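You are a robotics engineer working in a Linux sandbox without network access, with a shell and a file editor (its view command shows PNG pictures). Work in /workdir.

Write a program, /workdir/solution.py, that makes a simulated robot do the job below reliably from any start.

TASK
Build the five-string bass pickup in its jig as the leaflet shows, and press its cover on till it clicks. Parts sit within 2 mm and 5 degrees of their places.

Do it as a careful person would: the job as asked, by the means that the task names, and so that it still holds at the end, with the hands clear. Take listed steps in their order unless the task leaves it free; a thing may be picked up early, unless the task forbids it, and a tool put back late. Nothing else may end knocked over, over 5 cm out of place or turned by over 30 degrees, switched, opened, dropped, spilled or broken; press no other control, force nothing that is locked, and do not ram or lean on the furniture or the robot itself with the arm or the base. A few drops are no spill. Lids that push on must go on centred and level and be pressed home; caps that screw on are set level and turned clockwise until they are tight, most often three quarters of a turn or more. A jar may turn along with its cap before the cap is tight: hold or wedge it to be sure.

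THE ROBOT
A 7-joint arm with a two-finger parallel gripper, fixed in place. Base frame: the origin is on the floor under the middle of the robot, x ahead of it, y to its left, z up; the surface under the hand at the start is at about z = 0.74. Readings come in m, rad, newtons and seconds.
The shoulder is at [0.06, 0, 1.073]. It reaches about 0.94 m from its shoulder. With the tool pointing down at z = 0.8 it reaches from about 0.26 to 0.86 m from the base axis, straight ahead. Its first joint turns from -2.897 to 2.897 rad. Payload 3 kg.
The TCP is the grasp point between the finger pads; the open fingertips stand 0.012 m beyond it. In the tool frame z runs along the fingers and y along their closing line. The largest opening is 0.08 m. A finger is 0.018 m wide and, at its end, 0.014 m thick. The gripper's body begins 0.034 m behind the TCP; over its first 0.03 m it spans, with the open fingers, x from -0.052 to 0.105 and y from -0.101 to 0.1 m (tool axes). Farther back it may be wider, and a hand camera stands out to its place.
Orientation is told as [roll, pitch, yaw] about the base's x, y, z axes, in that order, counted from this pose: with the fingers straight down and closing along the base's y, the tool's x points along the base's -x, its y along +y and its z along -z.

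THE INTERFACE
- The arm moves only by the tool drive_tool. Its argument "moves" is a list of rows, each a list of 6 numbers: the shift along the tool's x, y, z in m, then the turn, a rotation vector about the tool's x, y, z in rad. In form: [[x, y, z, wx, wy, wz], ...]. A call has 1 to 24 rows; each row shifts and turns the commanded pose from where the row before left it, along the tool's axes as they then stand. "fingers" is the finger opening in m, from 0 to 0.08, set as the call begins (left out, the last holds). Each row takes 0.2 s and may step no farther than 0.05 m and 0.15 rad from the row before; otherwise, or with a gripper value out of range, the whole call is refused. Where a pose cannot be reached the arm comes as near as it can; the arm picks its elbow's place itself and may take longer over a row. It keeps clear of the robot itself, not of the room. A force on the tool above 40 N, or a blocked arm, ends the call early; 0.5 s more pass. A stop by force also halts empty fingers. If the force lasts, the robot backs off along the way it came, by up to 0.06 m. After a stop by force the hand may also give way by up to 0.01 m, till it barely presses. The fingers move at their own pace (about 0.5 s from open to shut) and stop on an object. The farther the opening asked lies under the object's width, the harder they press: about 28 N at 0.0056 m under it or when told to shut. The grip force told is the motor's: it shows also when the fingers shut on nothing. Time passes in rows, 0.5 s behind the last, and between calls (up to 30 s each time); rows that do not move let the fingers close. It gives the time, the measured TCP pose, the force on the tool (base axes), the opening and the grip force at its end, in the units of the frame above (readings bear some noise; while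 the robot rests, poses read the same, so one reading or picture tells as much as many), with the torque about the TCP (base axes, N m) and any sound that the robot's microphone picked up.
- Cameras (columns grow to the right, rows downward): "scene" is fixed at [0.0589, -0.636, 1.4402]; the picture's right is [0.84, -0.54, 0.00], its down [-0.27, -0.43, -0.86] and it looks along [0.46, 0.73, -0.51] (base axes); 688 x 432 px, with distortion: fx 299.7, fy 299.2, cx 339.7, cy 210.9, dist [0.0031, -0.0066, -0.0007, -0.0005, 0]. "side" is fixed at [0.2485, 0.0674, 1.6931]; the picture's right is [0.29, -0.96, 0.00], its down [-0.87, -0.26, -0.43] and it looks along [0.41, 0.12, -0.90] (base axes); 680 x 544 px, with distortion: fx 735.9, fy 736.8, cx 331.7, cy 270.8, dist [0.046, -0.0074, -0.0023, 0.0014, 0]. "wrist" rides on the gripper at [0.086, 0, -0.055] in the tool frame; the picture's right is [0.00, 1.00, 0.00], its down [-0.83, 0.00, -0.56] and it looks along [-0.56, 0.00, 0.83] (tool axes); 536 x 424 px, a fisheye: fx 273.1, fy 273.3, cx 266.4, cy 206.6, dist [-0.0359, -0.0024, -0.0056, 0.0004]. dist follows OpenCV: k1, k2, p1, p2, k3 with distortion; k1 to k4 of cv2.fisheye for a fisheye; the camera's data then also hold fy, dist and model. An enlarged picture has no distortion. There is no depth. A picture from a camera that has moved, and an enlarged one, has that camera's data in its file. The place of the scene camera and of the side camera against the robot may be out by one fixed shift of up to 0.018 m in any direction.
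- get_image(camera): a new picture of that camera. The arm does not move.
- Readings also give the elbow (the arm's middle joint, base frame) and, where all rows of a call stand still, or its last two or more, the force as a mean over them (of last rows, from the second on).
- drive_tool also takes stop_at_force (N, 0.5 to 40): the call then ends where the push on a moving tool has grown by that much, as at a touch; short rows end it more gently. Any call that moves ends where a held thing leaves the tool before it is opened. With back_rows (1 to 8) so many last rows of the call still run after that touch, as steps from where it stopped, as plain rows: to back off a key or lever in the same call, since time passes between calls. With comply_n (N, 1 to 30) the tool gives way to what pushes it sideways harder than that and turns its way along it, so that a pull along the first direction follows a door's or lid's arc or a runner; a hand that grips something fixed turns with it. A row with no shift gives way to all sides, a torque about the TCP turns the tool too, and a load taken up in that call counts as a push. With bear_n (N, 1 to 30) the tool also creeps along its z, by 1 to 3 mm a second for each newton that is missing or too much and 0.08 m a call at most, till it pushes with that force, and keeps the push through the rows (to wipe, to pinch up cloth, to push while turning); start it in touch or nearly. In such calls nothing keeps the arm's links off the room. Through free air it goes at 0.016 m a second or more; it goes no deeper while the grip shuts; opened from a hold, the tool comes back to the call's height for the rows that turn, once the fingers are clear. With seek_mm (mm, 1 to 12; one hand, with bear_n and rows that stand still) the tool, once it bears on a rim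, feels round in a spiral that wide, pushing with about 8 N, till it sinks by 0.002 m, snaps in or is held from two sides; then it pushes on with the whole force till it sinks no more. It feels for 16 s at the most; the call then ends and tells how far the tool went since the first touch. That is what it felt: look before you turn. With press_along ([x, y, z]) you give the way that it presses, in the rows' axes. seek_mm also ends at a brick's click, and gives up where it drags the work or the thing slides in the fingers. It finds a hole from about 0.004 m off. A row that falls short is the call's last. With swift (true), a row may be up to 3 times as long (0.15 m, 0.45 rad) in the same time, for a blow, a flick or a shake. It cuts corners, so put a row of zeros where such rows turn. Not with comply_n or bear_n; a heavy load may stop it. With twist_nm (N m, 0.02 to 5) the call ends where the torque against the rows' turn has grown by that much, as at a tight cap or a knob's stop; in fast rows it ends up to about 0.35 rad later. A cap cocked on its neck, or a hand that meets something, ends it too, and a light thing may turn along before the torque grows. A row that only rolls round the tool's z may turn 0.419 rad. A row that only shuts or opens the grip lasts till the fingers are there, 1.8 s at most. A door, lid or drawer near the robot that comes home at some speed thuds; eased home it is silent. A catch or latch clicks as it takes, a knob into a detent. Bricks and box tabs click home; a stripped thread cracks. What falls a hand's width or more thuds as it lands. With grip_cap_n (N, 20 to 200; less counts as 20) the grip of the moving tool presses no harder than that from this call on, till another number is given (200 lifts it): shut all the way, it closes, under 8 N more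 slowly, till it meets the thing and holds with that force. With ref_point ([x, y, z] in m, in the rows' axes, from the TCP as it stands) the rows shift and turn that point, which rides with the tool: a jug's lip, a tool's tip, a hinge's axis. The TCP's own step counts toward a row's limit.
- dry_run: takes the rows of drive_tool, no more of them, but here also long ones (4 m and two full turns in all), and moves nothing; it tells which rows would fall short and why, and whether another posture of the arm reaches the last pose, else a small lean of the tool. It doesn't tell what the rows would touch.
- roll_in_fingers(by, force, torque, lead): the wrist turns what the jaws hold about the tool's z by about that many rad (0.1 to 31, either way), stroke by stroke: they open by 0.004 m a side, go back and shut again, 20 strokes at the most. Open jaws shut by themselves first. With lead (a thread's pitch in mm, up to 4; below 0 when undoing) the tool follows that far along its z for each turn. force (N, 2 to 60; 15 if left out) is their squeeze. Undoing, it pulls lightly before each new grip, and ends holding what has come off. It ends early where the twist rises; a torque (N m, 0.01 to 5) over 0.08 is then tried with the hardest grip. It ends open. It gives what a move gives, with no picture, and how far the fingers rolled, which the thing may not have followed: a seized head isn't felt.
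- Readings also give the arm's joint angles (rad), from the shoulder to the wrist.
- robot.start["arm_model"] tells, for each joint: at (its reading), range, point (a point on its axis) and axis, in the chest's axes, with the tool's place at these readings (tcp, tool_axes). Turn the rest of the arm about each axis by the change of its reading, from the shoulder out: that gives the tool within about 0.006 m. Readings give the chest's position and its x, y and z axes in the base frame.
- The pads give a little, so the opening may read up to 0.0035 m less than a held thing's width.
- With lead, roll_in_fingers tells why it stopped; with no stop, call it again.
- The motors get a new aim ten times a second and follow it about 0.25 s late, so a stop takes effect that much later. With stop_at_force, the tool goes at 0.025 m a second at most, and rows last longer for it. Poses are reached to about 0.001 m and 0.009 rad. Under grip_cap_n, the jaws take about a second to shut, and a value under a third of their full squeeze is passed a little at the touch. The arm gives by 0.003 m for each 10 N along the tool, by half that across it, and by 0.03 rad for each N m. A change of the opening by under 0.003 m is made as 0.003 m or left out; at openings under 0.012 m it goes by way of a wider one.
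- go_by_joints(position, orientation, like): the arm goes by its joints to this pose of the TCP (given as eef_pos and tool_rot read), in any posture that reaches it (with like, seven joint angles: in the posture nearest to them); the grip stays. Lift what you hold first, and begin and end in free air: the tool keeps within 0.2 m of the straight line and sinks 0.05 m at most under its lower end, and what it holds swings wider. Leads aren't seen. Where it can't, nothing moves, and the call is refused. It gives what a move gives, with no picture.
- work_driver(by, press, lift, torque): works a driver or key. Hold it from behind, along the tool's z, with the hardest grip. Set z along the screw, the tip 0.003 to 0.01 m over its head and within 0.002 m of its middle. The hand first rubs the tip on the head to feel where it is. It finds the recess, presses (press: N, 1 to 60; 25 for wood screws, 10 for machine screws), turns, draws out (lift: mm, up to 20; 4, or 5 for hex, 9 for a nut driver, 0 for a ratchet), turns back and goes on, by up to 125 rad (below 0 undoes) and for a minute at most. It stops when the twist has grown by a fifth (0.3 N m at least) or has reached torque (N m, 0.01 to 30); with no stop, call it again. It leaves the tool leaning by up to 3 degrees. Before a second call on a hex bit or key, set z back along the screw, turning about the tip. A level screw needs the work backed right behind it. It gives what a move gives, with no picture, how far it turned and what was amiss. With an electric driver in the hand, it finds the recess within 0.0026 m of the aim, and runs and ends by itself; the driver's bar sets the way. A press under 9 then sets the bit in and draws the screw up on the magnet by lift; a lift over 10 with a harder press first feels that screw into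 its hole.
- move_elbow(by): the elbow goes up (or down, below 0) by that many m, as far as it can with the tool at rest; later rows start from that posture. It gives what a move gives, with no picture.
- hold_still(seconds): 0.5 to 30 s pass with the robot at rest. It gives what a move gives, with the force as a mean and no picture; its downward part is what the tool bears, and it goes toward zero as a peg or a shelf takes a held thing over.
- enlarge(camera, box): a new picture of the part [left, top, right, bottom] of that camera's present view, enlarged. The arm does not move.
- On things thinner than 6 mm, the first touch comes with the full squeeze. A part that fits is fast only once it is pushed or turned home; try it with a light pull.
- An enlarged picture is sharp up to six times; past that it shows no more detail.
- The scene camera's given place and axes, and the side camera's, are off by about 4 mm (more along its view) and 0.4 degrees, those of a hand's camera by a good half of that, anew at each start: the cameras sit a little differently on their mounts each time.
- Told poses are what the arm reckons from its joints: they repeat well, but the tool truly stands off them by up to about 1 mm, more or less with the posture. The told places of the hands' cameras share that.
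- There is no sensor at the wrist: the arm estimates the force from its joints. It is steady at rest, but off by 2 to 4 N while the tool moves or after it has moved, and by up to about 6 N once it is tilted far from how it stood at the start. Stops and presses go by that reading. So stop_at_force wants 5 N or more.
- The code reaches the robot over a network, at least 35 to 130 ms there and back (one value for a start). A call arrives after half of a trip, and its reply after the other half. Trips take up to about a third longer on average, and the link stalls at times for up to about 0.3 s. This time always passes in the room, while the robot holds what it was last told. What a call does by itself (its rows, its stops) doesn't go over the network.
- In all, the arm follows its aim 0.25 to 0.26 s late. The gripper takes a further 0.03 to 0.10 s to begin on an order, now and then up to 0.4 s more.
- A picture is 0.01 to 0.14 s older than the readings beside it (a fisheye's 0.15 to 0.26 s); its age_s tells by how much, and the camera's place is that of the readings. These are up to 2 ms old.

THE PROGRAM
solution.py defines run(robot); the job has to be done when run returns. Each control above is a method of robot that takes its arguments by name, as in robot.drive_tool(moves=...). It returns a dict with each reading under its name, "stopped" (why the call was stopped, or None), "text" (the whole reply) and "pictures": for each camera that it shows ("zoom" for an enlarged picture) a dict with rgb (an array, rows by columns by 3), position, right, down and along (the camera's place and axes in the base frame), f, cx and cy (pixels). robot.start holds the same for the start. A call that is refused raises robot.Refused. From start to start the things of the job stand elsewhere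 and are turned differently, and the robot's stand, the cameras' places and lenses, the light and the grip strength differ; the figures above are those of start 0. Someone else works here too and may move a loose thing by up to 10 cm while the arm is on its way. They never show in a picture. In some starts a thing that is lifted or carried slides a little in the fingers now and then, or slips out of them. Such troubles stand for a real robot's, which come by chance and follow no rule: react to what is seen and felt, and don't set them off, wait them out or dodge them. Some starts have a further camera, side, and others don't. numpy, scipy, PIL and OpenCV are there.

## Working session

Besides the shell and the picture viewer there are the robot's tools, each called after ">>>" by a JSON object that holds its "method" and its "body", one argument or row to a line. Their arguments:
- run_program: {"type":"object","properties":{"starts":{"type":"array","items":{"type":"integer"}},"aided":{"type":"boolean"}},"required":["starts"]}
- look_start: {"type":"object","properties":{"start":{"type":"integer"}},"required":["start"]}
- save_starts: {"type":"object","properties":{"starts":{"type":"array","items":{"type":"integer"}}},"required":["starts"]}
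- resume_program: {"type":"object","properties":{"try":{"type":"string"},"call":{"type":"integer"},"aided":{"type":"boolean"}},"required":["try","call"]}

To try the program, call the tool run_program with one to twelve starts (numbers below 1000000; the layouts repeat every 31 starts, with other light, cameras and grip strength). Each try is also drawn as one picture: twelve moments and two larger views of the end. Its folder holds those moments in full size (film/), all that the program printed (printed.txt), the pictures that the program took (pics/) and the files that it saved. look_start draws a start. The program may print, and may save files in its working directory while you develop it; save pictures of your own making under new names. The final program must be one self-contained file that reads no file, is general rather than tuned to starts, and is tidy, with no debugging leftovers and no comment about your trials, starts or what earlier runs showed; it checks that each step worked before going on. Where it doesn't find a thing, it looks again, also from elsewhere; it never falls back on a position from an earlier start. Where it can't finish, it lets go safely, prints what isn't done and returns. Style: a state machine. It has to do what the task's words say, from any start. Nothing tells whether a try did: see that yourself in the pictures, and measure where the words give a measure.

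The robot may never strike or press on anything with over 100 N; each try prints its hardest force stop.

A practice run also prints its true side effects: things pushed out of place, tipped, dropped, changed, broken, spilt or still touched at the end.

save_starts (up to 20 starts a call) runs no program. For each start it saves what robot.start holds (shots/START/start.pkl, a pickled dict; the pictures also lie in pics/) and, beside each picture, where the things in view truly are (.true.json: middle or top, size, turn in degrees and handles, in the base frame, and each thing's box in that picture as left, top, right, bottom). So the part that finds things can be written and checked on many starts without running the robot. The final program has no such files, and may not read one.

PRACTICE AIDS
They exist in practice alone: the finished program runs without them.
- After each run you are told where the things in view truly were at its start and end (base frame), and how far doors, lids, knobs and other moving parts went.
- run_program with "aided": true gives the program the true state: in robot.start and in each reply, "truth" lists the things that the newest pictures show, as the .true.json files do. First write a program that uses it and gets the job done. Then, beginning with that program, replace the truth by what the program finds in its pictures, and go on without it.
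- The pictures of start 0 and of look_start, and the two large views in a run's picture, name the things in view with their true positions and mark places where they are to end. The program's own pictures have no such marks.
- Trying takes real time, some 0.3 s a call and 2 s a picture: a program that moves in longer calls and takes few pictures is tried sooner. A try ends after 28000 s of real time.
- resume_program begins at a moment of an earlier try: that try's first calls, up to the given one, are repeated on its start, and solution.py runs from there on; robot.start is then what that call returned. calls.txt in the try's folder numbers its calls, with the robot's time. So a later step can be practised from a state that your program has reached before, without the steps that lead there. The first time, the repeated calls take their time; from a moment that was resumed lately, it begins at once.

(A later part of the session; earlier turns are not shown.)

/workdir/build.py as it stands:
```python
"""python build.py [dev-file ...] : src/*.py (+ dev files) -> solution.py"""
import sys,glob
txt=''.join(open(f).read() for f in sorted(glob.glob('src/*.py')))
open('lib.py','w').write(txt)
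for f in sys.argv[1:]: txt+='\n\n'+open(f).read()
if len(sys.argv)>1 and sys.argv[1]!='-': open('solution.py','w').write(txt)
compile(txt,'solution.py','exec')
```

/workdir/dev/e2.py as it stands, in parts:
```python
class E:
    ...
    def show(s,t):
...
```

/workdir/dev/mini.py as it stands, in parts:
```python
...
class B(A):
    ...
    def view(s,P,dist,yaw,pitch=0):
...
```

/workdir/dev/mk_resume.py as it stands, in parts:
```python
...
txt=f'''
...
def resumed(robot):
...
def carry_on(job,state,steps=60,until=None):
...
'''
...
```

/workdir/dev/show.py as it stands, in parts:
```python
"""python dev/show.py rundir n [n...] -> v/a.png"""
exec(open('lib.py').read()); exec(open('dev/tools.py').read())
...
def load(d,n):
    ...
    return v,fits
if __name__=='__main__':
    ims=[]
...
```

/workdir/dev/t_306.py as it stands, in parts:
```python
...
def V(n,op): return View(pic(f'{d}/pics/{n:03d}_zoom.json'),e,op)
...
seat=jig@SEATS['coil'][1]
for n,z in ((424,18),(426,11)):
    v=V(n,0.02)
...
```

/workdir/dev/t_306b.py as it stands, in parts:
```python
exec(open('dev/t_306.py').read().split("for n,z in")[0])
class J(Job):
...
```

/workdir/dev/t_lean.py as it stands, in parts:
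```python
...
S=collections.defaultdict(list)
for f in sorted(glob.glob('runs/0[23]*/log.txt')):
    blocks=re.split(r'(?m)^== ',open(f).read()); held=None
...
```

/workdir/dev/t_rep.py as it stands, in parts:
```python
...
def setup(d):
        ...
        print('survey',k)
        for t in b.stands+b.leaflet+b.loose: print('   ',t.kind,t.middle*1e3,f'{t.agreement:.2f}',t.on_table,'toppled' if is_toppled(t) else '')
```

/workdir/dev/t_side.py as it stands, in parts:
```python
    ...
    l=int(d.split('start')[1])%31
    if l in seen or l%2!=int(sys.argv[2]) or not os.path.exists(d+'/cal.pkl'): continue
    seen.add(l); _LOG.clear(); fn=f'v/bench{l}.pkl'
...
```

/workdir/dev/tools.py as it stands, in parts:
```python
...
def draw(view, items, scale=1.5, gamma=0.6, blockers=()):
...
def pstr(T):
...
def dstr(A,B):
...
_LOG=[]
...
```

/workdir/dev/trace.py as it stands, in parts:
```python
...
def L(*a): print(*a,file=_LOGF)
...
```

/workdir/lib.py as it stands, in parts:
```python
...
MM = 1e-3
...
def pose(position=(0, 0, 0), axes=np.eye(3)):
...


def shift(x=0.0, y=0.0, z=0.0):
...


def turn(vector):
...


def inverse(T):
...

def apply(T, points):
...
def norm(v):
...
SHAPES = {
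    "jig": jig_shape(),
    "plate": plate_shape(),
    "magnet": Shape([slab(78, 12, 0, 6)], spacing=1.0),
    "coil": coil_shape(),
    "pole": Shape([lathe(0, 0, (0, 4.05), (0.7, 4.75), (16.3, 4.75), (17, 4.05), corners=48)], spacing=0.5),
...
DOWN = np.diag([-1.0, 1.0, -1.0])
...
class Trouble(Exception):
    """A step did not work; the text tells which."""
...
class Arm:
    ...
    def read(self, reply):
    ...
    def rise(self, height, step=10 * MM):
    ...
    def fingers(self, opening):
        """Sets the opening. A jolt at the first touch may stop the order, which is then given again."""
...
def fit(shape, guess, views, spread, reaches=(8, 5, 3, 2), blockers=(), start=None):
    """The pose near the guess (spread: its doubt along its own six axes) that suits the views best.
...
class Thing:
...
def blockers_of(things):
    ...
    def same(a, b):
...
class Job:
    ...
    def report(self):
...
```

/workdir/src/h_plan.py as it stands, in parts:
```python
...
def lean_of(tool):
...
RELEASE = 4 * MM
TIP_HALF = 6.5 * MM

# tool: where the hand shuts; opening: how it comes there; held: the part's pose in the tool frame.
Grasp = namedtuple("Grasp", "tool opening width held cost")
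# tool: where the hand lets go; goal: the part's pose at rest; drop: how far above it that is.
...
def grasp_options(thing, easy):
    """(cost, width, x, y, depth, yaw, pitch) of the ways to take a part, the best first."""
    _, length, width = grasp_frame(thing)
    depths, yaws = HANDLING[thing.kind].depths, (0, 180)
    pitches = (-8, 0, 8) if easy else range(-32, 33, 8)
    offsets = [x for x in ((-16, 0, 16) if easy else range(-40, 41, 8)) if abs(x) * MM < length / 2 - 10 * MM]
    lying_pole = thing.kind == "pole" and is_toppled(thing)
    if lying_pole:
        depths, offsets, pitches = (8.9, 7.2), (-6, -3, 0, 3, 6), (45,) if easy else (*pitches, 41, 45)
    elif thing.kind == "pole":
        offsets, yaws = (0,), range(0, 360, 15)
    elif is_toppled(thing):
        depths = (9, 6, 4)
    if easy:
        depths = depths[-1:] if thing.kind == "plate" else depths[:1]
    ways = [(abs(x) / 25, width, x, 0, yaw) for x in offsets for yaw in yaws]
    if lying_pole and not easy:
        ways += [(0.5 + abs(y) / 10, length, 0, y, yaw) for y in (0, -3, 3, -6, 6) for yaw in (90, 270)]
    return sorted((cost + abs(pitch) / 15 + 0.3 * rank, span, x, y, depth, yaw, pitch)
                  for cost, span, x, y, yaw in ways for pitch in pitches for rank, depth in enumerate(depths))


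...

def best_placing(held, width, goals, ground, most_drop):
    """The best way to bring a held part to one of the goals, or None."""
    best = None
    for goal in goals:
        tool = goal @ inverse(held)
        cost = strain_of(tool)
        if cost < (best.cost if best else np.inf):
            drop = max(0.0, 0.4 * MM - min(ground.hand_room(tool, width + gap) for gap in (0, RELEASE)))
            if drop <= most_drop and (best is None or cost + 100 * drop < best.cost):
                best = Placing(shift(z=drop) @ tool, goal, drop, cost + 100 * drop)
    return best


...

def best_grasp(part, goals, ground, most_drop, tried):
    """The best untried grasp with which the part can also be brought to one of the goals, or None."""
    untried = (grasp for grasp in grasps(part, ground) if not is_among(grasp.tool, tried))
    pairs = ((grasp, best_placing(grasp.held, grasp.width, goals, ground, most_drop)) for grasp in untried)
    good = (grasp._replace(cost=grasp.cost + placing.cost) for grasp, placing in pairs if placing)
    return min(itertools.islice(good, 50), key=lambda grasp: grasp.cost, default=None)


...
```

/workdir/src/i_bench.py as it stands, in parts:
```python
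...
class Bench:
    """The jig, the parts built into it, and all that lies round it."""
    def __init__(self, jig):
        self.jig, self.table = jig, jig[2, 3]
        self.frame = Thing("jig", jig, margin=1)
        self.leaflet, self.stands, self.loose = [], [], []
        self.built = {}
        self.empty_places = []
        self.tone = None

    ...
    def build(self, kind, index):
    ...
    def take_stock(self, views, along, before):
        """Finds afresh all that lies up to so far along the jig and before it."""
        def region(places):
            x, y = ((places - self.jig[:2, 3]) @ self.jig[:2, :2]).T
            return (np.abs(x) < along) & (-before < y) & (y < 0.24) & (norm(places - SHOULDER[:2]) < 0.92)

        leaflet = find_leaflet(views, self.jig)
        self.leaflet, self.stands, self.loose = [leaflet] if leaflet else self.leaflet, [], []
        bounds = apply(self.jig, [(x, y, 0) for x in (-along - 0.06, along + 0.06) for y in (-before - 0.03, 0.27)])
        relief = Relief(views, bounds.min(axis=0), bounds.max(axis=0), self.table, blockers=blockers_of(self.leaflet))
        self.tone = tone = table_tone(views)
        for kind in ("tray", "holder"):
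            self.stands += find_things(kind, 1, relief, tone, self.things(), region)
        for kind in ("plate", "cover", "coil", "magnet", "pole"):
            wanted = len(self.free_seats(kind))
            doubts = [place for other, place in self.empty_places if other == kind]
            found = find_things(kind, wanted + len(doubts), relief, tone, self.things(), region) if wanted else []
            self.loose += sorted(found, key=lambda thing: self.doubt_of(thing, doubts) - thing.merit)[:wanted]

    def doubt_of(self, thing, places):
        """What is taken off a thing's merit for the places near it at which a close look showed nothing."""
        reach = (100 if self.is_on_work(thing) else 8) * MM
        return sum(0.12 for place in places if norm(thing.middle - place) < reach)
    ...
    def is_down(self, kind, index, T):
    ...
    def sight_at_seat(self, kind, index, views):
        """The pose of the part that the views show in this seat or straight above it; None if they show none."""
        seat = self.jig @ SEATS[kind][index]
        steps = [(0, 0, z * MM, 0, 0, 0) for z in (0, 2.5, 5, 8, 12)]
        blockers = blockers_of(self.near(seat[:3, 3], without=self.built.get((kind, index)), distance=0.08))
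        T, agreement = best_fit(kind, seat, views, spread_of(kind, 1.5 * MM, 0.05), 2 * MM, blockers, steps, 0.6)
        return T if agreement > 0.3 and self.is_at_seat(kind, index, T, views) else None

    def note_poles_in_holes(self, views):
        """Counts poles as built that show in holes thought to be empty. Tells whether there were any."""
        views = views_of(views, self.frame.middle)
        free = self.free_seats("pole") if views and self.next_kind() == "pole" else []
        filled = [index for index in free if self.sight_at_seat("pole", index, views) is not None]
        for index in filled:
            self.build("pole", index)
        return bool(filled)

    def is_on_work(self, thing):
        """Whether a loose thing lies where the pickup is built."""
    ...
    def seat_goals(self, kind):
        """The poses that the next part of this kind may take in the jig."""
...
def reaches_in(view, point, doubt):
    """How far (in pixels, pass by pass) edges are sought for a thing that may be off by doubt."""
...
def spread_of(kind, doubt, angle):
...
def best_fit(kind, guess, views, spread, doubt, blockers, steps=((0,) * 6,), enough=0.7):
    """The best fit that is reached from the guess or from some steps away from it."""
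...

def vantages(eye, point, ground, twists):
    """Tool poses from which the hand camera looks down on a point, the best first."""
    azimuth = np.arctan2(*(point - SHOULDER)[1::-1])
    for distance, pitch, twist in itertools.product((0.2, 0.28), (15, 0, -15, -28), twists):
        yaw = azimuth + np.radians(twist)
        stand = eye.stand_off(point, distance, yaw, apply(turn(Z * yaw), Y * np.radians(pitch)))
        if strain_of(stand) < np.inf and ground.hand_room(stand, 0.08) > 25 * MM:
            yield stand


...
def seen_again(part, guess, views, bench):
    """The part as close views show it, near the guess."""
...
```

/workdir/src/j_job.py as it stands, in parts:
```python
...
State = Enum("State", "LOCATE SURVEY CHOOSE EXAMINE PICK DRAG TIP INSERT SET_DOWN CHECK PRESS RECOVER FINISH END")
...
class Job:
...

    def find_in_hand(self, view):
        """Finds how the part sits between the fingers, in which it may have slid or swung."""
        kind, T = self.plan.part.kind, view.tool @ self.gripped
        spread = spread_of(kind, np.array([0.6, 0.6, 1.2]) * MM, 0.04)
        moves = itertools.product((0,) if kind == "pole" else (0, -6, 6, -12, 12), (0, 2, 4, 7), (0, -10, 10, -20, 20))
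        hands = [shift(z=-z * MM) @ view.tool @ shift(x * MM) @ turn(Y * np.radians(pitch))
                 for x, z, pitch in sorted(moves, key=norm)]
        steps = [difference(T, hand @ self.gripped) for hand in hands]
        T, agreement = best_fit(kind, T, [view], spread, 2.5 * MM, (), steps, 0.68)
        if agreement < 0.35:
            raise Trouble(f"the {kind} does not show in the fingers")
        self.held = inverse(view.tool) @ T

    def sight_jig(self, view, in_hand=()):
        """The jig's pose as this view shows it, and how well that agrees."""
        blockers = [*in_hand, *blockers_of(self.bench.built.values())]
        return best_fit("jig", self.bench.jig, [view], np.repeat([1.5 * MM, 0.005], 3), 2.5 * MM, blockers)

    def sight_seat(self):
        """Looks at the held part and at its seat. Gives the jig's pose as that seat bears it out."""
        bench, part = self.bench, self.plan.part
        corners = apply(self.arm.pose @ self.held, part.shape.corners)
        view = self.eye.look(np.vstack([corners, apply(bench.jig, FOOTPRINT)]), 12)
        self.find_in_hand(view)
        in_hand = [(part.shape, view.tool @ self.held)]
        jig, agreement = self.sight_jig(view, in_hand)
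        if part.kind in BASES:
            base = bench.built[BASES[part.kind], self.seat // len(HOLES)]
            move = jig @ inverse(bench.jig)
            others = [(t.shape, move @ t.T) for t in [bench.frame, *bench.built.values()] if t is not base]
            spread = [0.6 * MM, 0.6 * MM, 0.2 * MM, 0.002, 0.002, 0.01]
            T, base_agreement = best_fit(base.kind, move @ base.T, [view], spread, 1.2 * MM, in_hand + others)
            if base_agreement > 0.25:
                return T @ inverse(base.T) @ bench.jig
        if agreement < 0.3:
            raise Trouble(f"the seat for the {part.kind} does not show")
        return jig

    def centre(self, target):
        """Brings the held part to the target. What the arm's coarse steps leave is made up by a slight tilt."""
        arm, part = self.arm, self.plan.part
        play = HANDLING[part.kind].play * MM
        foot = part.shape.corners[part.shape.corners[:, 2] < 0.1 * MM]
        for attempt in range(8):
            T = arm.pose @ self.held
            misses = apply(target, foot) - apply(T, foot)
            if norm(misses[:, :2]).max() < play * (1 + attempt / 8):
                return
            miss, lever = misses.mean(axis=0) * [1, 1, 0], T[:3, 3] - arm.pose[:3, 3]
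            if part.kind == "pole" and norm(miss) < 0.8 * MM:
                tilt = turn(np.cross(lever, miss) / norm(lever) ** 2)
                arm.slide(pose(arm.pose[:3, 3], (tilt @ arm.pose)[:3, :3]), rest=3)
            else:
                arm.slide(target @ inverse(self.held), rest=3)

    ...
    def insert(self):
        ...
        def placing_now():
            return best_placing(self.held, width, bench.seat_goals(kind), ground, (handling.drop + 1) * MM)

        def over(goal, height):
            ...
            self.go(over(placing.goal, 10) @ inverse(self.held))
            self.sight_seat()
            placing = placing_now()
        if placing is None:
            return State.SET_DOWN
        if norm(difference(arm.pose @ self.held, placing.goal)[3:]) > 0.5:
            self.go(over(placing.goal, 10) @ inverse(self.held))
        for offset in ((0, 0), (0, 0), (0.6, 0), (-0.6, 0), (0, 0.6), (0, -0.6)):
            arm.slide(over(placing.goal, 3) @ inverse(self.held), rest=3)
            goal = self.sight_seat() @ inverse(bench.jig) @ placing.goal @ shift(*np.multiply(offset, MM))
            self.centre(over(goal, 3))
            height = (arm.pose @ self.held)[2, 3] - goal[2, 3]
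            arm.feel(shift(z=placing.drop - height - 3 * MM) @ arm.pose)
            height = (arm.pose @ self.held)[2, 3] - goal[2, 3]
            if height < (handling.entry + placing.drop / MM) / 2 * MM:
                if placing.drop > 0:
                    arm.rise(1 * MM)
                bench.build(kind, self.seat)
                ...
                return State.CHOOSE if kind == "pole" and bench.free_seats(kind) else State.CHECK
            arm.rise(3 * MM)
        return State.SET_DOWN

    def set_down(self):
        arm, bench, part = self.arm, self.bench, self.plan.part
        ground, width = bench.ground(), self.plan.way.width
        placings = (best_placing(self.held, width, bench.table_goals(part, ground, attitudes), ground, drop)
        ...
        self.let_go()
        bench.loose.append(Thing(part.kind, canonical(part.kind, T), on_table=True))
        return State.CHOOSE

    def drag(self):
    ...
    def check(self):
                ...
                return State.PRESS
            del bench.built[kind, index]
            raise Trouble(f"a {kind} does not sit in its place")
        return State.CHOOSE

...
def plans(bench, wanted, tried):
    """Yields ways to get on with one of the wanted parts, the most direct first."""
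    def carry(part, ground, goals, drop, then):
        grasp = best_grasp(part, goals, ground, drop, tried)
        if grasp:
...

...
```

```bash
cd /workdir && rm -rf v/src_046 && cp -r src v/src_046 && python - <<'EOF'
def sub(f,a,b):
    s=open(f).read(); assert s.count(a)==1,(f,a,s.count(a)); open(f,'w').write(s.replace(a,b))
J='src/j_job.py'; B='src/i_bench.py'; P='src/h_plan.py'
s=open(J).read()
a=s.index('    def find_in_hand'); b=s.index('    def sight_jig')
s=s[:a]+s[b:]
open(J,'w').write(s)
sub(J,'''        self.find_in_hand(view)
        in_hand = [(part.shape, view.tool @ self.held)]
''','''        T, agreement = fit_in_hand(part.kind, self.gripped, view)
        if agreement < 0.35:
            raise Trouble(f"the {part.kind} does not show in the fingers")
        self.held, in_hand = inverse(view.tool) @ T, [(part.shape, T)]
''')
sub(J,'''    def centre(self, target):''','''    def line_up(self, target):
        """Holds the part at the target and looks, till two looks agree on how it sits in the fingers.

        Gives the move by which the seat is off its known pose."""
        part = self.plan.part
        for _ in range(4):
            tool, corners = target @ inverse(self.held), apply(self.held, part.shape.corners)
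            if lean_of(tool) > SEAT_LEAN:
                break
            self.arm.slide(tool, rest=3)
            jig = self.sight_seat()
            if norm(apply(self.held, part.shape.corners) - corners).max() < 2 * MM:
                return jig @ inverse(self.bench.jig)
        raise Trouble(f"the {part.kind} has shifted in the fingers")

    def centre(self, target):''')
sub(J,"bench.seat_goals(kind), ground, (handling.drop + 1) * MM)","bench.seat_goals(kind), ground, (handling.drop + 1) * MM, SEAT_LEAN)")
sub(J,'''            arm.slide(over(placing.goal, 3) @ inverse(self.held), rest=3)
            goal = self.sight_seat() @ inverse(bench.jig) @ placing.goal @ shift(*np.multiply(offset, MM))
''','''            goal = self.line_up(over(placing.goal, 3)) @ placing.goal @ shift(*np.multiply(offset, MM))
''')
sub(J,'''            arm.rise(3 * MM)
        return State.SET_DOWN
''','''            arm.rise(3 * MM)
        raise Trouble(f"the {kind} did not go into its seat")
''')
sub(J,'''    def set_down(self):
''','''    def set_down(self):
        """If the part was meant for its seat, the work is checked next: something there may be in the way."""
''')
sub(J,'''on_table=True))
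        return State.CHOOSE
''','''on_table=True))
        return State.CHECK if self.plan.then is State.INSERT and bench.built else State.CHOOSE
''')
sub(J,"grasp = best_grasp(part, goals, ground, drop, tried)","grasp = best_grasp(part, goals, ground, drop, SEAT_LEAN if then is State.INSERT else np.inf, tried)")
sub(P,'''TIP_HALF = 6.5 * MM
''','''TIP_HALF = 6.5 * MM
# If the hand leans more than this over a seat, its camera sees the seat too flatly to line a part up.
SEAT_LEAN = 0.4
''')
sub(P,"def best_placing(held, width, goals, ground, most_drop):","def best_placing(held, width, goals, ground, most_drop, most_lean=np.inf):")
sub(P,"        if cost < (best.cost if best else np.inf):","        if cost < (best.cost if best else np.inf) and lean_of(tool) < most_lean:")
sub(P,"def best_grasp(part, goals, ground, most_drop, tried):","def best_grasp(part, goals, ground, most_drop, most_lean, tried):")
sub(P,"goals, ground, most_drop)) for grasp in untried)","goals, ground, most_drop, most_lean)) for grasp in untried)")
sub(P,'''    ways = [(abs(x) / 25, width, x, 0, yaw) for x in offsets for yaw in yaws]
    if lying_pole and not easy:
        ways += [(0.5 + abs(y) / 10, length, 0, y, yaw) for y in (0, -3, 3, -6, 6) for yaw in (90, 270)]
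''','''    ways = [(abs(x) / 25, width, x, 0, yaw, depths) for x in offsets for yaw in yaws]
    if lying_pole and not easy:
        ways += [(0.5 + abs(y) / 10, length, 0, y, yaw, (*depths, 3.8)) for y in (0, -3, 3, -6, 6) for yaw in (90, 270)]
''')
sub(P,"for cost, span, x, y, yaw in ways for pitch in pitches for rank, depth in enumerate(depths))","for cost, span, x, y, yaw, choice in ways for pitch in pitches for rank, depth in enumerate(choice))")
sub(B,'''def vantages(''','''def fit_in_hand(kind, gripped, view):
    """The best fit of a held part, which may have slid or swung since it was gripped: the less, the likelier."""
    spread = spread_of(kind, np.array([0.6, 0.6, 1.2]) * MM, 0.04)
    reaches = reaches_in(view, apply(view.tool, gripped[:3, 3]), 2.5 * MM)
    slides = (0,) if kind == "pole" else range(-9, 10, 3)
    moves = itertools.product(slides, (0, -1.5, 2, 4, 7), (0, -3, 3, -7, 7, -12, 12, -18, 18))
    best, merit = None, -1.0
    for cost, slide, sag, swing in sorted((np.abs(move) @ (0.015, 0.008, 0.003), *move) for move in moves):
        if merit > 0.85 - cost:
            break
        hand = shift(z=-sag * MM) @ view.tool @ shift(slide * MM) @ turn(Y * np.radians(swing))
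        T, agreement = fit(SHAPES[kind], hand @ gripped, [view], spread, reaches)
        if agreement - cost > merit:
            best, merit = (T, agreement), agreement - cost
    return best


def vantages(''')
sub(B,'''        steps = [(0, 0, z * MM, 0, 0, 0) for z in (0, 2.5, 5, 8, 12)]
''','''        steps, enough = [(0, 0, z * MM, 0, 0, 0) for z in (0, 2.5, 5, 8, 12)], 0.6
        if kind == "coil":  # It can also settle askew, with a pin in one of its pole holes.
            steps, enough = steps + [(x * MM, 0, 0, 0, 0, 0) for x in (-8, 8, -11, 11)], 0.8
''')
sub(B,"2 * MM, blockers, steps, 0.6)","2 * MM, blockers, steps, enough)")
EOF
awk 'length>120 {print FILENAME": "$0}' src/*.py; python build.py
cat >> dev/trace.py <<'EOF'
_fih=fit_in_hand
def fit_in_hand(kind,gripped,view):
    t0=_t.process_time(); T,q=_fih(kind,gripped,view)
    L(f'      fit {kind} v[{view.n}] {dstr(view.tool@gripped,T)} {q:.2f} hand {_t.process_time()-t0:.1f}s')
    _pk.dump((kind,view.tool@gripped,T,view.tool,[]),open(f'v{view.n:03d}.pkl','ab')); return T,q
EOF
cat > dev/t_chk.py <<'EOF'
# replay all traced CHECK views with the new sight_at_seat for coils
exec(open('dev/show.py').read().split("if __name__")[0])
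import glob,re,os
n=0;bad=0;qs=[]
for f in sorted(glob.glob('runs/0[23]*/log.txt'))[::2]:
    d=f[:-8]
    for b in re.split(r'(?m)^== ',open(f).read()):
        if not b.startswith('check'): continue
        ms=re.findall(r'fit coil v\[(\d+), (\d+)\] \[(.*?)\] \[(.*?)\] ([\d.]+)',b)
        if not ms or not os.path.exists(d+'/cal.pkl'): continue
        jig=_pk.load(open(d+'/cal.pkl','rb'))['jig']; be=Bench(jig)
        for kind,c in dict(plate=1,magnet=2,coil=len(ms)).items():
            for i in range(c): be.build(kind,i)
        views=[load(d,k)[0] for k in ms[0][:2]]; _LOG.clear()
        for v in views: v.tool=jig@inverse(best_fit('jig',jig,[v],np.repeat([1.5*MM,0.005],3),2.5*MM,blockers_of(be.built.values()))[0])@v.tool
        for i in range(len(ms)):
            T=be.sight_at_seat('coil',i,views); n+=1; qs.append(float(ms[i][4]))
            if T is None or not be.is_down('coil',i,T): bad+=1; print(d,ms[i],T is None)
print(n,bad,np.percentile(qs,[0,5,25,50]))
EOF
python dev/t_chk.py; cat > dev/t_306c.py <<'EOF'
exec(open('dev/t_306.py').read().split("for n,z in")[0])
views=[V(436,0.08),V(440,0.08)]; b.build('coil',1)
for v in views: v.tool=jig@inverse(best_fit('jig',jig,[v],np.repeat([1.5*MM,0.005],3),2.5*MM,blockers_of(b.built.values()))[0])@v.tool
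print([b.sight_at_seat('coil',i,views) is not None for i in (0,1)])
pickle.dump(dict(jig=jig,told=e.told_mount,mount=e.mount),open(d+'/cal.pkl','wb'))
d='runs/046_start286'; e,jig,g=setup(d); pickle.dump(dict(jig=jig,told=e.told_mount,mount=e.mount),open(d+'/cal.pkl','wb')); print(pstr(jig))
EOF
python dev/t_306c.py
```

```text
runs/032_start235 ('53', '54', '-0.02  0.26  0.67', '-2.43  0.48  0.22', '0.76') False
92 1 [0.56 0.67 0.76 0.82]
[ 598.43 -239.37  740.61] rot [  0.     0.   -89.93]
[True, False]
[ 597.58 -240.58  740.04] rot [  0.     0.   -90.14]
```

```bash
cd /workdir && cat > v/exp.py <<'EOF'
def run(robot):
    w=robot.start['gripper_width']
    robot.drive_tool(moves=[[0]*6]*3,fingers=w+0.005)
    robot.start=robot.drive_tool(moves=[[0,0,-0.005,0,0,0]]*4)
    job=resumed(robot)
    job.arm.rise(0.03)
    s=carry_on(job,State.SURVEY,steps=70)
    print(s); job.report()
EOF
python dev/mk_resume.py runs/046_start286 "dict(plate=1,magnet=2,coil=2,pole=9)" v/exp.py
```

```text
(no output)
```

>>> {"method": "resume_program", "body": {
  "try": "runs/046_start286",
  "call": 472
}}

```text
start 286: the program ran to its end; ended at 1258 s after 345 calls; force stops 0; side effects: none; picture: runs/049_start286/film.png
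truly, at the start (base frame, m): brass baseplate middle [0.484, -0.217, 0.748], turned 129.0 degrees; bar magnet middle [0.47, -0.058, 0.743], turned 107.0 degrees; pickup coil middle [0.771, -0.091, 0.75], turned 157.0 degrees; bar magnet middle [0.599, -0.013, 0.758], turned -51.0 degrees; pickup coil middle [0.787, 0.013, 0.758], turned 74.0 degrees; steel pole middle [0.761, -0.216, 0.748], turned 159.0 degrees; steel pole middle [0.706, -0.524, 0.748], turned 35.0 degrees; steel pole middle [0.477, -0.579, 0.748], turned 100.0 degrees; steel pole middle [0.676, -0.321, 0.748], turned 96.0 degrees; steel pole middle [0.451, -0.412, 0.748], turned 152.0 degrees; steel pole middle [0.792, -0.476, 0.748], turned -113.0 degrees; steel pole middle [0.733, -0.246, 0.748], turned -143.0 degrees; steel pole middle [0.707, -0.197, 0.748], turned -147.0 degrees; steel pole middle [0.695, -0.163, 0.748], turned -140.0 degrees; steel pole middle [0.515, -0.346, 0.748], turned 159.0 degrees; pickup cover middle [0.734, -0.355, 0.75], turned -85.0 degrees
truly, at the end (base frame, m): brass baseplate middle [0.598, -0.24, 0.77], turned -90.0 degrees; pickup coil middle [0.609, -0.24, 0.776], turned -90.0 degrees; bar magnet middle [0.586, -0.24, 0.767], turned -90.0 degrees; pickup coil middle [0.587, -0.24, 0.776], turned 90.0 degrees; steel pole middle [0.586, -0.205, 0.778], turned 158.0 degrees; steel pole middle [0.586, -0.24, 0.778], turned 106.0 degrees; steel pole middle [0.418, -0.54, 0.748], turned 100.0 degrees; steel pole middle [0.61, -0.205, 0.778], turned 110.0 degrees; steel pole middle [0.586, -0.222, 0.778], turned -165.0 degrees; steel pole middle [0.584, -0.258, 0.786], turned -69.0 degrees; steel pole middle [0.609, -0.258, 0.778], turned -113.0 degrees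; steel pole middle [0.61, -0.223, 0.778], turned -114.0 degrees; steel pole middle [0.61, -0.24, 0.778], turned -111.0 degrees; steel pole middle [0.609, -0.275, 0.778], turned -156.0 degrees; pickup cover middle [0.734, -0.355, 0.75], turned -85.0 degrees; pole holder middle [0.573, -0.43, 0.746], turned -90.0 degrees
T[insert c80] the pole did not go into its seat
set_down(pole) T[check c96] a pole does not sit in its place
T[check c137] a pole does not sit in its place
T[check c178] a pole does not sit in its place
T[check c219] a pole does not sit in its place
T[check c260] a pole does not sit in its place
T[check c301] a pole does not sit in its place
T[check c342] a pole does not sit in its place
calls 343 clock 1258 clicks 0
State.END
Not done: 2 x pole not fitted, 1 x cover not fitted, the cover has not clicked
Last trouble: a pole does not sit in its place
```

```bash
cd /workdir; cat runs/049_start286/log.txt | grep -v "fit jig" | sed -n '1,12p;55,130p' | cut -c1-130
```

```text
== survey call2 t756 
      fit pole v[7, 12, 8] [-0.28 -1.27 -0.53] [ 1.12 -0.22 -0.  ] 0.82
    tray [665.68 -18.49 747.54] 0.74 True 
    holder [ 573.06 -430.87  746.34] 0.90 True 
    leaflet [ 911.69 -253.52  870.92] 1.00 False toppled
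    cover [ 734.17 -355.57  750.54] 0.73 True 
    pole [ 476.44 -579.73  748.54] 0.57 True 
== choose call34 t791 
    PICK State.INSERT pole [ 476.44 -579.73  748.54] 0.2s
    held [ 0.  0. 22.] rot [  0.   0. -15.] open 24
== examine call34 t791 pole
      seen pole v15 [-0.2   0.23 -0.  ] 0.68 True tilt 0.0
      fit pole v[24, 25] [ 0.27  0.22 -0.36] [ 0.78  0.18 -0.  ] 0.73
      fit pole v[24, 25] [ 0.67  0.14 -0.45] [ 0.36 -0.8   0.  ] 0.74
      fit pole v[24, 25] [ 0.07  0.07 -0.33] [ 0.7   0.57 -0.  ] 0.73
      fit pole v[24, 25] [ 0.39  0.   -0.37] [0.77 0.34 0.  ] 0.70
      fit pole v[24, 25] [ 0.7  -0.5  -0.27] [-0.12 -0.12  0.  ] 0.72
      fit pole v[24, 25] [ 0.18 -0.18 -0.41] [-0.04 -1.08 -0.  ] 0.72
      fit pole v[24, 25] [ 0.06 -0.26 -0.28] [-0.48 -0.11 -0.  ] 0.70
      fit pole v[24, 25] [-0.21 -0.39 -0.35] [-0.53 -0.27 -0.  ] 0.65
      fit pole v[24, 25] [-0.34  0.87  1.05] [-1.29 -0.11 -0.  ] 0.23
   TROUBLE a pole does not sit in its place
== recover call96 t892 pole
      fingers 84.0 -> 80.0 z 873.9 grip 0.1
== survey call97 t894 pole
      fit pole v[33, 38] [-0.69 -0.14 12.71] [-2.03 -3.89  0.01] 0.48
      fit pole v[33, 38] [-0.4  -0.22 -2.23] [-0.12 -0.38  0.  ] 0.65
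    tray [665.71 -18.46 747.54] 0.77 True 
    holder [ 573.   -430.92  746.34] 0.89 True 
    leaflet [ 911.68 -262.13  870.92] 1.00 False toppled
    cover [ 734.34 -355.55  750.54] 0.76 True 
    pole [ 417.86 -540.7   748.54] 0.63 True 
== check call129 t928 pole
      fit pole v[41, 42] [ 0.49  0.19 -0.44] [ 0.67 -0.53 -0.  ] 0.77
      fit pole v[41, 42] [ 0.5   0.24 -0.45] [ 0.74 -0.2   0.  ] 0.75
      fit pole v[41, 42] [ 0.05  0.12 -0.34] [ 0.88  0.77 -0.  ] 0.69
      fit pole v[41, 42] [ 0.52 -0.21 -0.25] [0.09 0.03 0.  ] 0.67
      fit pole v[41, 42] [ 0.66 -0.48 -0.32] [-0.1  -0.01  0.  ] 0.69
      fit pole v[41, 42] [ 0.32 -0.04 -0.44] [ 0.34 -1.52 -0.  ] 0.78
      fit pole v[41, 42] [ 0.27 -0.13 -0.38] [-0.1  -0.83 -0.  ] 0.70
      fit pole v[41, 42] [-0.15 -0.34 -0.32] [-0.3  -0.32 -0.  ] 0.66
      fit pole v[41, 42] [-0.21  0.81  0.91] [-1.56 -0.13 -0.  ] 0.22
   TROUBLE a pole does not sit in its place
== recover call137 t954 pole
      fingers 84.0 -> 80.0 z 874.0 grip 0.1
== survey call138 t956 pole
      fit pole v[50, 55] [-0.93  0.75  3.43] [-0.62 -1.84  0.  ] 0.37
      fit pole v[50, 55] [-0.44  0.   -3.36] [-0.76 -0.49  0.  ] 0.72
    tray [665.63 -18.24 747.54] 0.79 True 
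    holder [ 572.98 -430.75  746.34] 0.87 True 
    leaflet [ 911.69 -251.52  870.92] 1.00 False toppled
    cover [ 733.92 -355.37  750.54] 0.75 True 
    pole [ 417.78 -540.65  748.54] 0.64 True 
== check call170 t990 pole
      fit pole v[58, 59] [ 0.51  0.22 -0.34] [ 0.76 -0.51  0.  ] 0.76
      fit pole v[58, 59] [ 0.25  0.18 -0.35] [0.65 0.55 0.  ] 0.76
      fit pole v[58, 59] [ 0.09  0.11 -0.3 ] [ 0.78  0.49 -0.  ] 0.73
      fit pole v[58, 59] [ 0.41  0.04 -0.3 ] [0.82 0.26 0.  ] 0.67
      fit pole v[58, 59] [ 0.55  0.05 -0.31] [ 1.42  0.19 -0.  ] 0.63
      fit pole v[58, 59] [ 0.29  0.06 -0.44] [ 0.65 -1.47 -0.  ] 0.76
      fit pole v[58, 59] [ 0.22 -0.03 -0.3 ] [ 0.26 -0.6  -0.  ] 0.70
      fit pole v[58, 59] [-0.13 -0.41 -0.25] [-0.54 -0.43 -0.  ] 0.69
      fit pole v[58, 59] [-0.24  0.8   0.95] [-1.7  -0.02 -0.  ] 0.23
   TROUBLE a pole does not sit in its place
== recover call178 t1015 pole
      fingers 84.0 -> 80.0 z 874.2 grip 0.2
== survey call179 t1017 pole
      fit pole v[67, 72, 66] [-0.76  0.96  5.73] [-0.86 -2.51 -0.  ] 0.38
      fit pole v[67, 72, 66] [-0.11  0.37 -4.12] [-0.68 -0.25  0.  ] 0.73
    tray [665.79 -18.43 747.54] 0.77 True 
    holder [ 573.06 -430.86  746.34] 0.95 True 
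    leaflet [ 911.69 -253.52  870.92] 1.00 False toppled
    cover [ 734.22 -355.56  750.54] 0.78 True 
    pole [ 417.96 -540.73  748.54] 0.64 True 
== check call211 t1051 pole
      fit pole v[75, 76] [ 0.8   0.11 -0.5 ] [ 0.39 -1.58 -0.  ] 0.79
      fit pole v[75, 76] [ 0.57  0.21 -0.49] [ 0.63 -0.51  0.  ] 0.73
      fit pole v[75, 76] [ 0.06  0.1  -0.3 ] [ 0.71  0.6  -0.  ] 0.74
      fit pole v[75, 76] [ 0.34  0.06 -0.32] [0.83 0.41 0.  ] 0.68
      fit pole v[75, 76] [ 0.64 -0.28 -0.3 ] [ 0.47  0.   -0.  ] 0.67
      fit pole v[75, 76] [ 0.37 -0.21 -0.43] [-0.18 -1.71 -0.  ] 0.80
      fit pole v[75, 76] [ 0.07 -0.03 -0.31] [ 0.14 -0.22 -0.  ] 0.71
      fit pole v[75, 76] [-0.16 -0.38 -0.33] [-0.44 -0.37 -0.  ] 0.66
      fit pole v[75, 76] [-0.31  0.87  0.91] [-1.67  0.28  0.  ] 0.25
   TROUBLE a pole does not sit in its place
== recover call219 t1075 pole
      fingers 84.0 -> 80.0 z 874.0 grip 0.0
== survey call220 t1077 pole
```

```bash
cd /workdir && python - <<'EOF'
def sub(f,a,b):
    s=open(f).read(); assert s.count(a)==1,(f,a,s.count(a)); open(f,'w').write(s.replace(a,b))
J='src/j_job.py'; B='src/i_bench.py'
sub(J,'''            del bench.built[kind, index]
''','''            del bench.built[kind, index]
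            bench.refuted.add((kind, index))
''')
sub(B,'''        self.empty_places = []
''','''        self.empty_places, self.refuted = [], set()
''')
sub(B,'''thing.merit)[:wanted]

''','''thing.merit)[:wanted]
        if not any(map(self.is_on_work, self.loose)):
            self.refuted.clear()

''')
sub(B,'''        """Counts poles as built that show in holes thought to be empty. Tells whether there were any."""
''','''        """Counts poles as built that show in holes thought to be empty. Tells whether there were any.

        A seat that a close look has refuted is left out: a pole lying across the hole looks much the same."""
''')
sub(B,'''        filled = [index for index in free if self.sight_at_seat("pole", index, views) is not None]
''','''        filled = [index for index in free
                  if ("pole", index) not in self.refuted and self.sight_at_seat("pole", index, views) is not None]
''')
EOF
python build.py; cat > dev/t_286.py <<'EOF'
exec(open('dev/show.py').read().split("if __name__")[0])
d='runs/049_start286'; jig=_pk.load(open(d+'/cal.pkl','rb'))['jig']
for first in (26,43,60):
    be=Bench(jig)
    for kind,c in dict(plate=1,magnet=2,coil=2,pole=8).items():
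        for i in range(c): be.build(kind,i)
    views=[load(d,k)[0] for k in range(first,first+15)]; _LOG.clear()
    be.take_stock(views,0.4,0.3)
    for t in be.loose: print('   ',t.kind,t.middle*1e3,f'{t.agreement:.2f}',t.on_table,'tilt',np.degrees(np.arccos(t.T[2,2])))
    cv=[load(d,k)[0] for k in (first+15,first+16)]
    for t in list(be.loose):
        if be.is_on_work(t):
            s=seen_again(t,t.T,cv,be); print('   close',s.middle*1e3,s.agreement,np.degrees(np.arccos(s.T[2,2]))); s.close_views=cv
            be.loose[be.loose.index(t)]=s
            cv2.imwrite('v/a.png',np.hstack([cv2.resize(draw(v,[(s.shape,s.T)]),(640,640)) for v in cv]))
    for p in itertools.islice(plans(be,[t for t in be.loose if t.kind=='pole'],[]),2): print(p.state,p.then,p.part.middle*1e3,p.way and (pstr(p.way.held@pose(axes=DOWN)),p.way.opening))
EOF
python dev/t_286.py
```

```text
    cover [ 734.34 -355.55  750.54] 0.76 True tilt 1.2074182697257333e-06
    pole [ 417.83 -540.69  748.54] 0.63 True tilt 1.9090959104164224e-06
    pole [ 580.26 -240.45  797.19] 0.64 False tilt 0.02072665567357022
   close [ 581.2  -234.64  796.56] 0.25522696977758064 0.06146917462147541
State.PICK State.INSERT [ 581.2  -234.64  796.56] ('[-0.  0. 22.] rot [ 0.  0. 15.]', np.float64(0.0235))
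State.PICK State.SET_DOWN [ 581.2  -234.64  796.56] ('[-0.  0. 22.] rot [ 0.  0. 15.]', np.float64(0.0235))
    cover [ 733.91 -355.38  750.54] 0.75 True tilt 8.537736462515939e-07
    pole [ 417.77 -540.65  748.54] 0.64 True tilt 8.537736462515939e-07
    pole [ 580.28 -223.96  798.73] 0.65 False tilt 0.05638069202362926
   close [ 579.96 -219.34  799.15] 0.25434019573049715 0.1014723768811773
State.PICK State.INSERT [ 579.96 -219.34  799.15] ('[ 0.  0. 22.] rot [ 0.  0. 15.]', np.float64(0.0235))
State.PICK State.SET_DOWN [ 579.96 -219.34  799.15] ('[ 0.  0. 22.] rot [ 0.  0. 15.]', np.float64(0.0235))
    cover [ 734.2  -355.56  750.54] 0.78 True tilt 1.7075472925031877e-06
    pole [ 417.93 -540.73  748.54] 0.64 True tilt nan
    pole [ 580.58 -223.98  797.69] 0.67 False tilt 0.02850327106715205
   close [ 580.61 -218.93  797.95] 0.2782934943782178 0.030973694012275108
State.PICK State.INSERT [ 580.61 -218.93  797.95] ('[ 0.  0. 22.] rot [ 0.  0. 15.]', np.float64(0.0235))
State.PICK State.SET_DOWN [ 580.61 -218.93  797.95] ('[ 0.  0. 22.] rot [ 0.  0. 15.]', np.float64(0.0235))/workdir/dev/t_286.py:9: RuntimeWarning: invalid value encountered in arccos
  for t in be.loose: print('   ',t.kind,t.middle*1e3,f'{t.agreement:.2f}',t.on_table,'tilt',np.degrees(np.arccos(t.T[2,2])))
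```

```bash
cd /workdir && python dev/show.py runs/049_start286 41p 42p 33p 38p
```

```text
(no output)
```

View /workdir/v/a.png

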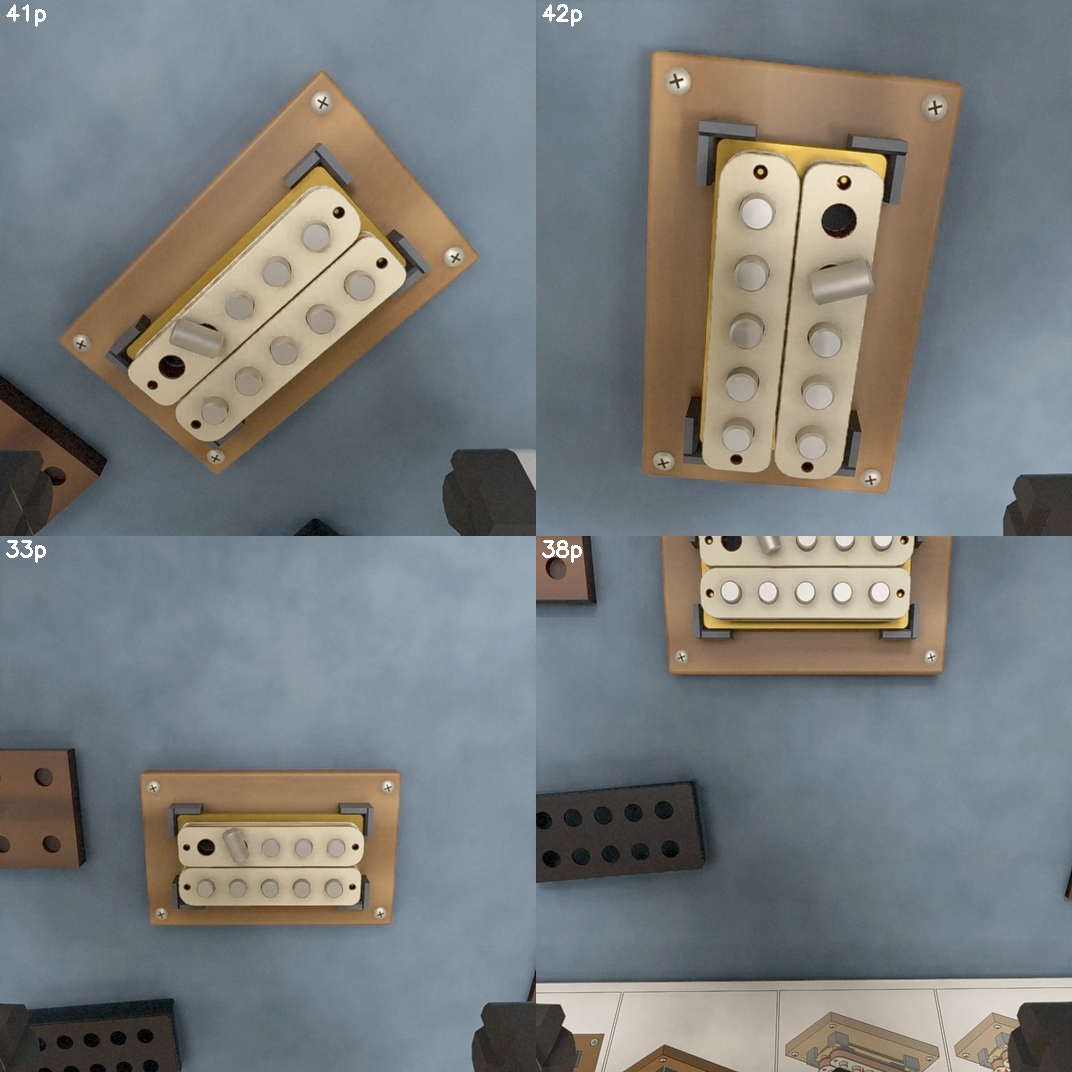

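```bash
cd /workdir && sed -i 's/    be.take_stock(views,0.4,0.3)/    be.take_stock(views+[load(d,k)[0] for k in (first+15,first+16)],0.4,0.3)/' dev/t_286.py && python dev/t_286.py 2>&1 | grep -v Warn; sed -n 1,88p src/e_search.py; cat src/f_survey.py
```

```text
  for t in be.loose: print('   ',t.kind,t.middle*1e3,f'{t.agreement:.2f}',t.on_table,'tilt',np.degrees(np.arccos(t.T[2,2])))
    cover [ 734.34 -355.55  750.54] 0.76 True tilt 8.537736462515939e-07
    pole [ 417.83 -540.69  748.54] 0.63 True tilt 1.9090959104164224e-06
    pole [ 583.83 -258.79  785.62] 0.53 False tilt 89.92246529829058
   close [ 583.36 -258.64  787.  ] 0.6342058631844203 83.83862720356723
State.PICK State.SET_DOWN [ 583.36 -258.64  787.  ] ('[-7.58  0.   15.91] rot [ -0. -58.   0.]', np.float64(0.0235))
State.PICK State.SET_DOWN [ 583.36 -258.64  787.  ] ('[-7.58  0.   15.91] rot [ -0. -58.   0.]', np.float64(0.0235))
    cover [ 733.91 -355.38  750.54] 0.75 True tilt 8.537736462515939e-07
    pole [ 417.77 -540.65  748.54] 0.64 True tilt 8.537736462515939e-07
    pole [ 583.94 -258.91  785.29] 0.58 False tilt 89.54558805813257
   close [ 583.55 -258.73  786.77] 0.6669515006305635 84.35295642813293
State.PICK State.SET_DOWN [ 583.55 -258.73  786.77] ('[-7.58  0.   15.91] rot [  0. -58.  -0.]', np.float64(0.0235))
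State.PICK State.SET_DOWN [ 583.55 -258.73  786.77] ('[-7.58  0.   15.91] rot [  0. -58.  -0.]', np.float64(0.0235))
    cover [ 734.2  -355.56  750.54] 0.78 True tilt 1.7075472925031877e-06
    pole [ 417.93 -540.73  748.54] 0.64 True tilt nan
State.PICK State.INSERT [ 417.93 -540.73  748.54] ('[ 0.  0. 22.] rot [  0.   0. -15.]', np.float64(0.0235))
State.EXAMINE None [ 417.93 -540.73  748.54] None


# ---------------------------------------------------------------- searching views for things

TABLE_GUESS = 0.74


class Relief:
    """Edges and colours of several views, gathered on a grid of places above a patch of the table.

    An edge is kept as a complex number with twice its direction as the angle."""

    LEVEL = 3 * MM

    def __init__(self, views, low, high, table, cell=1.5 * MM, levels=21, blockers=()):
        self.views, self.cell, self.table = views, cell, table
        self.origin = np.r_[low[:2], table]
        self.size = tuple(np.ceil((high[:2] - low[:2]) / cell).astype(int))
        edges = np.zeros((levels, *self.size[::-1], 2), np.float32)
        tones = np.zeros((levels, *self.size[::-1], 3), np.float32)
        seen = np.zeros((levels, *self.size[::-1]), np.float32)
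        for view in views:
            flat, shown = self.flatten(view, blockers)
            field = self.edge_field(flat, shown)
            flat = self.shrink(flat * shown[..., None])
            shown = self.shrink(shown)
            for level in range(levels):
                lift = self.lifting(view, level * self.LEVEL)
                for total, layer in ((edges, field), (tones, flat), (seen, shown)):
                    total[level] += cv2.warpAffine(layer, lift, self.size)
        for total in (edges, tones):
            total /= np.maximum(seen, 0.5)[..., None]
        self.edges, self.tones, self.shown = edges.view(np.complex64)[..., 0], tones, seen > 0.5

    def shrink(self, layer):
        return cv2.resize(layer, self.size, interpolation=cv2.INTER_AREA)

    def flatten(self, view, blockers):
        """The view as the table's plane would look from above, at half the cell size."""
        to_camera = inverse(view.camera)
        corner = apply(to_camera, self.origin - [self.cell / 4, self.cell / 4, 0])
        lens = np.array([[view.focal, 0, view.centre[0]], [0, view.focal, view.centre[1]], [0, 0, 1]])
        warp = lens @ np.c_[to_camera[:3, :2] * self.cell / 2, corner]
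        size, flags = (2 * self.size[0], 2 * self.size[1]), cv2.WARP_INVERSE_MAP | cv2.INTER_LINEAR
        flat = cv2.warpPerspective(view.tones, warp, size, flags=flags, borderMode=cv2.BORDER_REPLICATE)
        shown = cv2.warpPerspective(view.clear_mask(blockers), warp, size, flags=flags)
        ahead = np.add.outer(np.arange(size[1]) * warp[2, 1], np.arange(size[0]) * warp[2, 0]) + warp[2, 2]
        return flat, (shown * (ahead > 0)).astype(np.float32)

    def edge_field(self, flat, shown):
        dx, dy = (cv2.Sobel(flat, -1, *order, scale=1000 / 8) for order in ((1, 0), (0, 1)))
        strongest = (dx * dx + dy * dy).argmax(axis=2)[..., None]
        dx, dy = (np.take_along_axis(d, strongest, 2)[..., 0] for d in (dx, dy))
        on_edge = cv2.Canny(dx.astype(np.int16), dy.astype(np.int16), 15, 30, L2gradient=True) > 0
        power = dx * dx + dy * dy + 1e-6
        field = np.dstack([dy * dy - dx * dx, -2 * dx * dy]) * (on_edge * shown / power)[..., None]
        field = cv2.GaussianBlur(self.shrink(field.astype(np.float32)), (0, 0), 1.0) * 5
        return field / np.maximum(norm(field), 1)[..., None]

    def lifting(self, view, height):
        """Moves a flattened view from the table's plane to one that is higher."""
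        eye = (view.camera[:3, 3] - self.origin) / self.cell
        scale = 1 - height / self.cell / eye[2]
        return np.c_[np.eye(2) * scale, eye[:2] * (1 - scale)]

    def cells(self, points):
        index = np.rint((points - self.origin) / [self.cell, self.cell, self.LEVEL]).astype(np.int32)
        x, y, z = (np.clip(index[..., i], 0, n - 1) for i, n in enumerate(self.shown.shape[::-1]))
        return (z * self.size[1] + y) * self.size[0] + x

    def places(self, mask, every=2):
        """The table's points under the cells of a mask."""
        y, x = np.nonzero(mask[::every, ::every])
        return self.origin + np.c_[x, y, 0 * x] * self.cell * every

    def score(self, outline, positions, axes):
        """How well an outline lies on edges, for many poses at once."""
        points, tangents = outline
        cells = self.cells(positions[:, None] + points @ axes.transpose(0, 2, 1))
        return (self.edges.ravel()[cells] * unturn(tangents @ axes.transpose(0, 2, 1))).real.mean(axis=1)

    def gather(self, volume, points, places):
        """The volume's values at the points, as they stand over each of many places."""
        middle = self.origin + np.r_[self.size, 0] // 2 * self.cell
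        offsets = self.cells(middle + points) - self.cells(middle)
        return volume.ravel().take(self.cells(places)[:, None] + offsets, mode="clip")




# ---------------------------------------------------------------- the jig and the camera's mount

def jig_in(view):
    """The jig's pose if the view shows it. Its y axis points away from the robot."""
    foot = apply(view.tool, [-0.13, 0, 0])
    relief = Relief([view], foot - 0.33, foot + 0.33, TABLE_GUESS, 2 * MM, 11)
    warmth = relief.tones[6, ..., 0] - relief.tones[6, ..., 2]
    pads = cv2.GaussianBlur(warmth, (0, 0), 14) - cv2.GaussianBlur(warmth, (0, 0), 3) > 0.1
    places = relief.places(pads & relief.shown[6])
    guesses = scan(relief, SHAPES["jig"], [shift()], places, np.radians(np.arange(0, 180, 3)), 0.03)
    for guess in itertools.islice(guesses, 3):
        T, agreement = fit(SHAPES["jig"], guess, [view], [0.005, 0.005, 0.003, 0.005, 0.005, 0.05], (4, 3, 2))
        if agreement > 0.5:
            return T if T[:3, 1] @ (T[:3, 3] - SHOULDER) > 0 else T @ turn(Z * np.pi)
    return None


def find_jig(arm, eye):
    """Sweeps the hand camera round the robot, the second time from other places."""
    here = to_polar(arm.pose)[1]
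    for radius, azimuths in ((0.47, (30, 65, -5, -40, 100)), (0.56, range(-58, 120, 22))):
        for azimuth in sorted(np.radians(azimuths), key=lambda a: abs(a - here)):
            arm.travel(from_polar([radius, azimuth, 1.09, 0, 0, 0]))
            jig = jig_in(eye.enlarge([126, 20, 406, 290]))
            if jig is not None:
                return jig
    raise Trouble("the jig was not found")


def calibration_views(arm, eye, jig):
    shape, views = SHAPES["jig"], []
    azimuth = to_polar(jig @ pose(axes=DOWN))[1]
    for twist, pitch, roll in ((0, -15, 0), (-80, 10, 15), (-30, 20, 0), (50, 0, -20), (100, 25, 0), (170, 15, 0)):
        yaw = azimuth + np.radians(twist)
        lean = apply(turn(Z * yaw), np.radians([roll, pitch, 0]))
        stand = eye.stand_off(apply(jig, shape.middle), 0.21, yaw, lean)
        if in_range(stand):
            arm.travel(stand, rest=3)
            views.append(eye.look(apply(jig, shape.corners)))
    return views


def calibrate(eye, jig, views):
    """Finds the camera's mount and the jig's pose that agree with the jig as seen from all sides."""
    def misses(x):
        mount, level = nudged(eye.told_mount, x[:6]), flat_pose(*x[6:])
        rows = [difference(level, view.tool @ mount @ T) / np.repeat([0.3 * MM, 0.002], 3) for view, T in seen]
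        return np.r_[np.ravel(rows), x[:6] / 0.005]

    x = np.r_[np.zeros(6), jig[:3, 3], yaw_of(jig)]
    for reaches, doubt in (((30, 20, 14, 10, 6, 3, 2), 0.01), ((10, 6, 3, 2), 0.002), ((4, 3, 2), 0.002)):
        fits = [(view, *fit(SHAPES["jig"], jig, [view], [doubt] * 6, reaches)) for view in views]
        seen = [(view, inverse(view.camera) @ T) for view, T, agreement in fits if agreement > 0.35]
        if len(seen) >= 2:
            x = least_squares(misses, x, loss="soft_l1", x_scale=MM).x
            eye.mount, jig = nudged(eye.told_mount, x[:6]), flat_pose(*x[6:])
    if len(seen) < 4 or np.abs(misses(x)).mean() > 1.5:
        return None
    return jig


def survey_stands(eye, jig, spots):
    """Yields a tool pose from which to view the table round each spot (given along and across the jig)."""
    yaw = yaw_of(jig) + np.pi / 2
    for along, across in spots:
        spot = apply(jig, [along, across, 0])
        for pitch in np.radians((18, 9, 0, -9, -18)):
            stand = eye.stand_off(spot, 0.34, yaw, apply(turn(Z * yaw), Y * pitch))
            if in_range(stand) and apply(inverse(jig), stand[:3, 3])[1] < 0.13:
                yield stand
                break
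```

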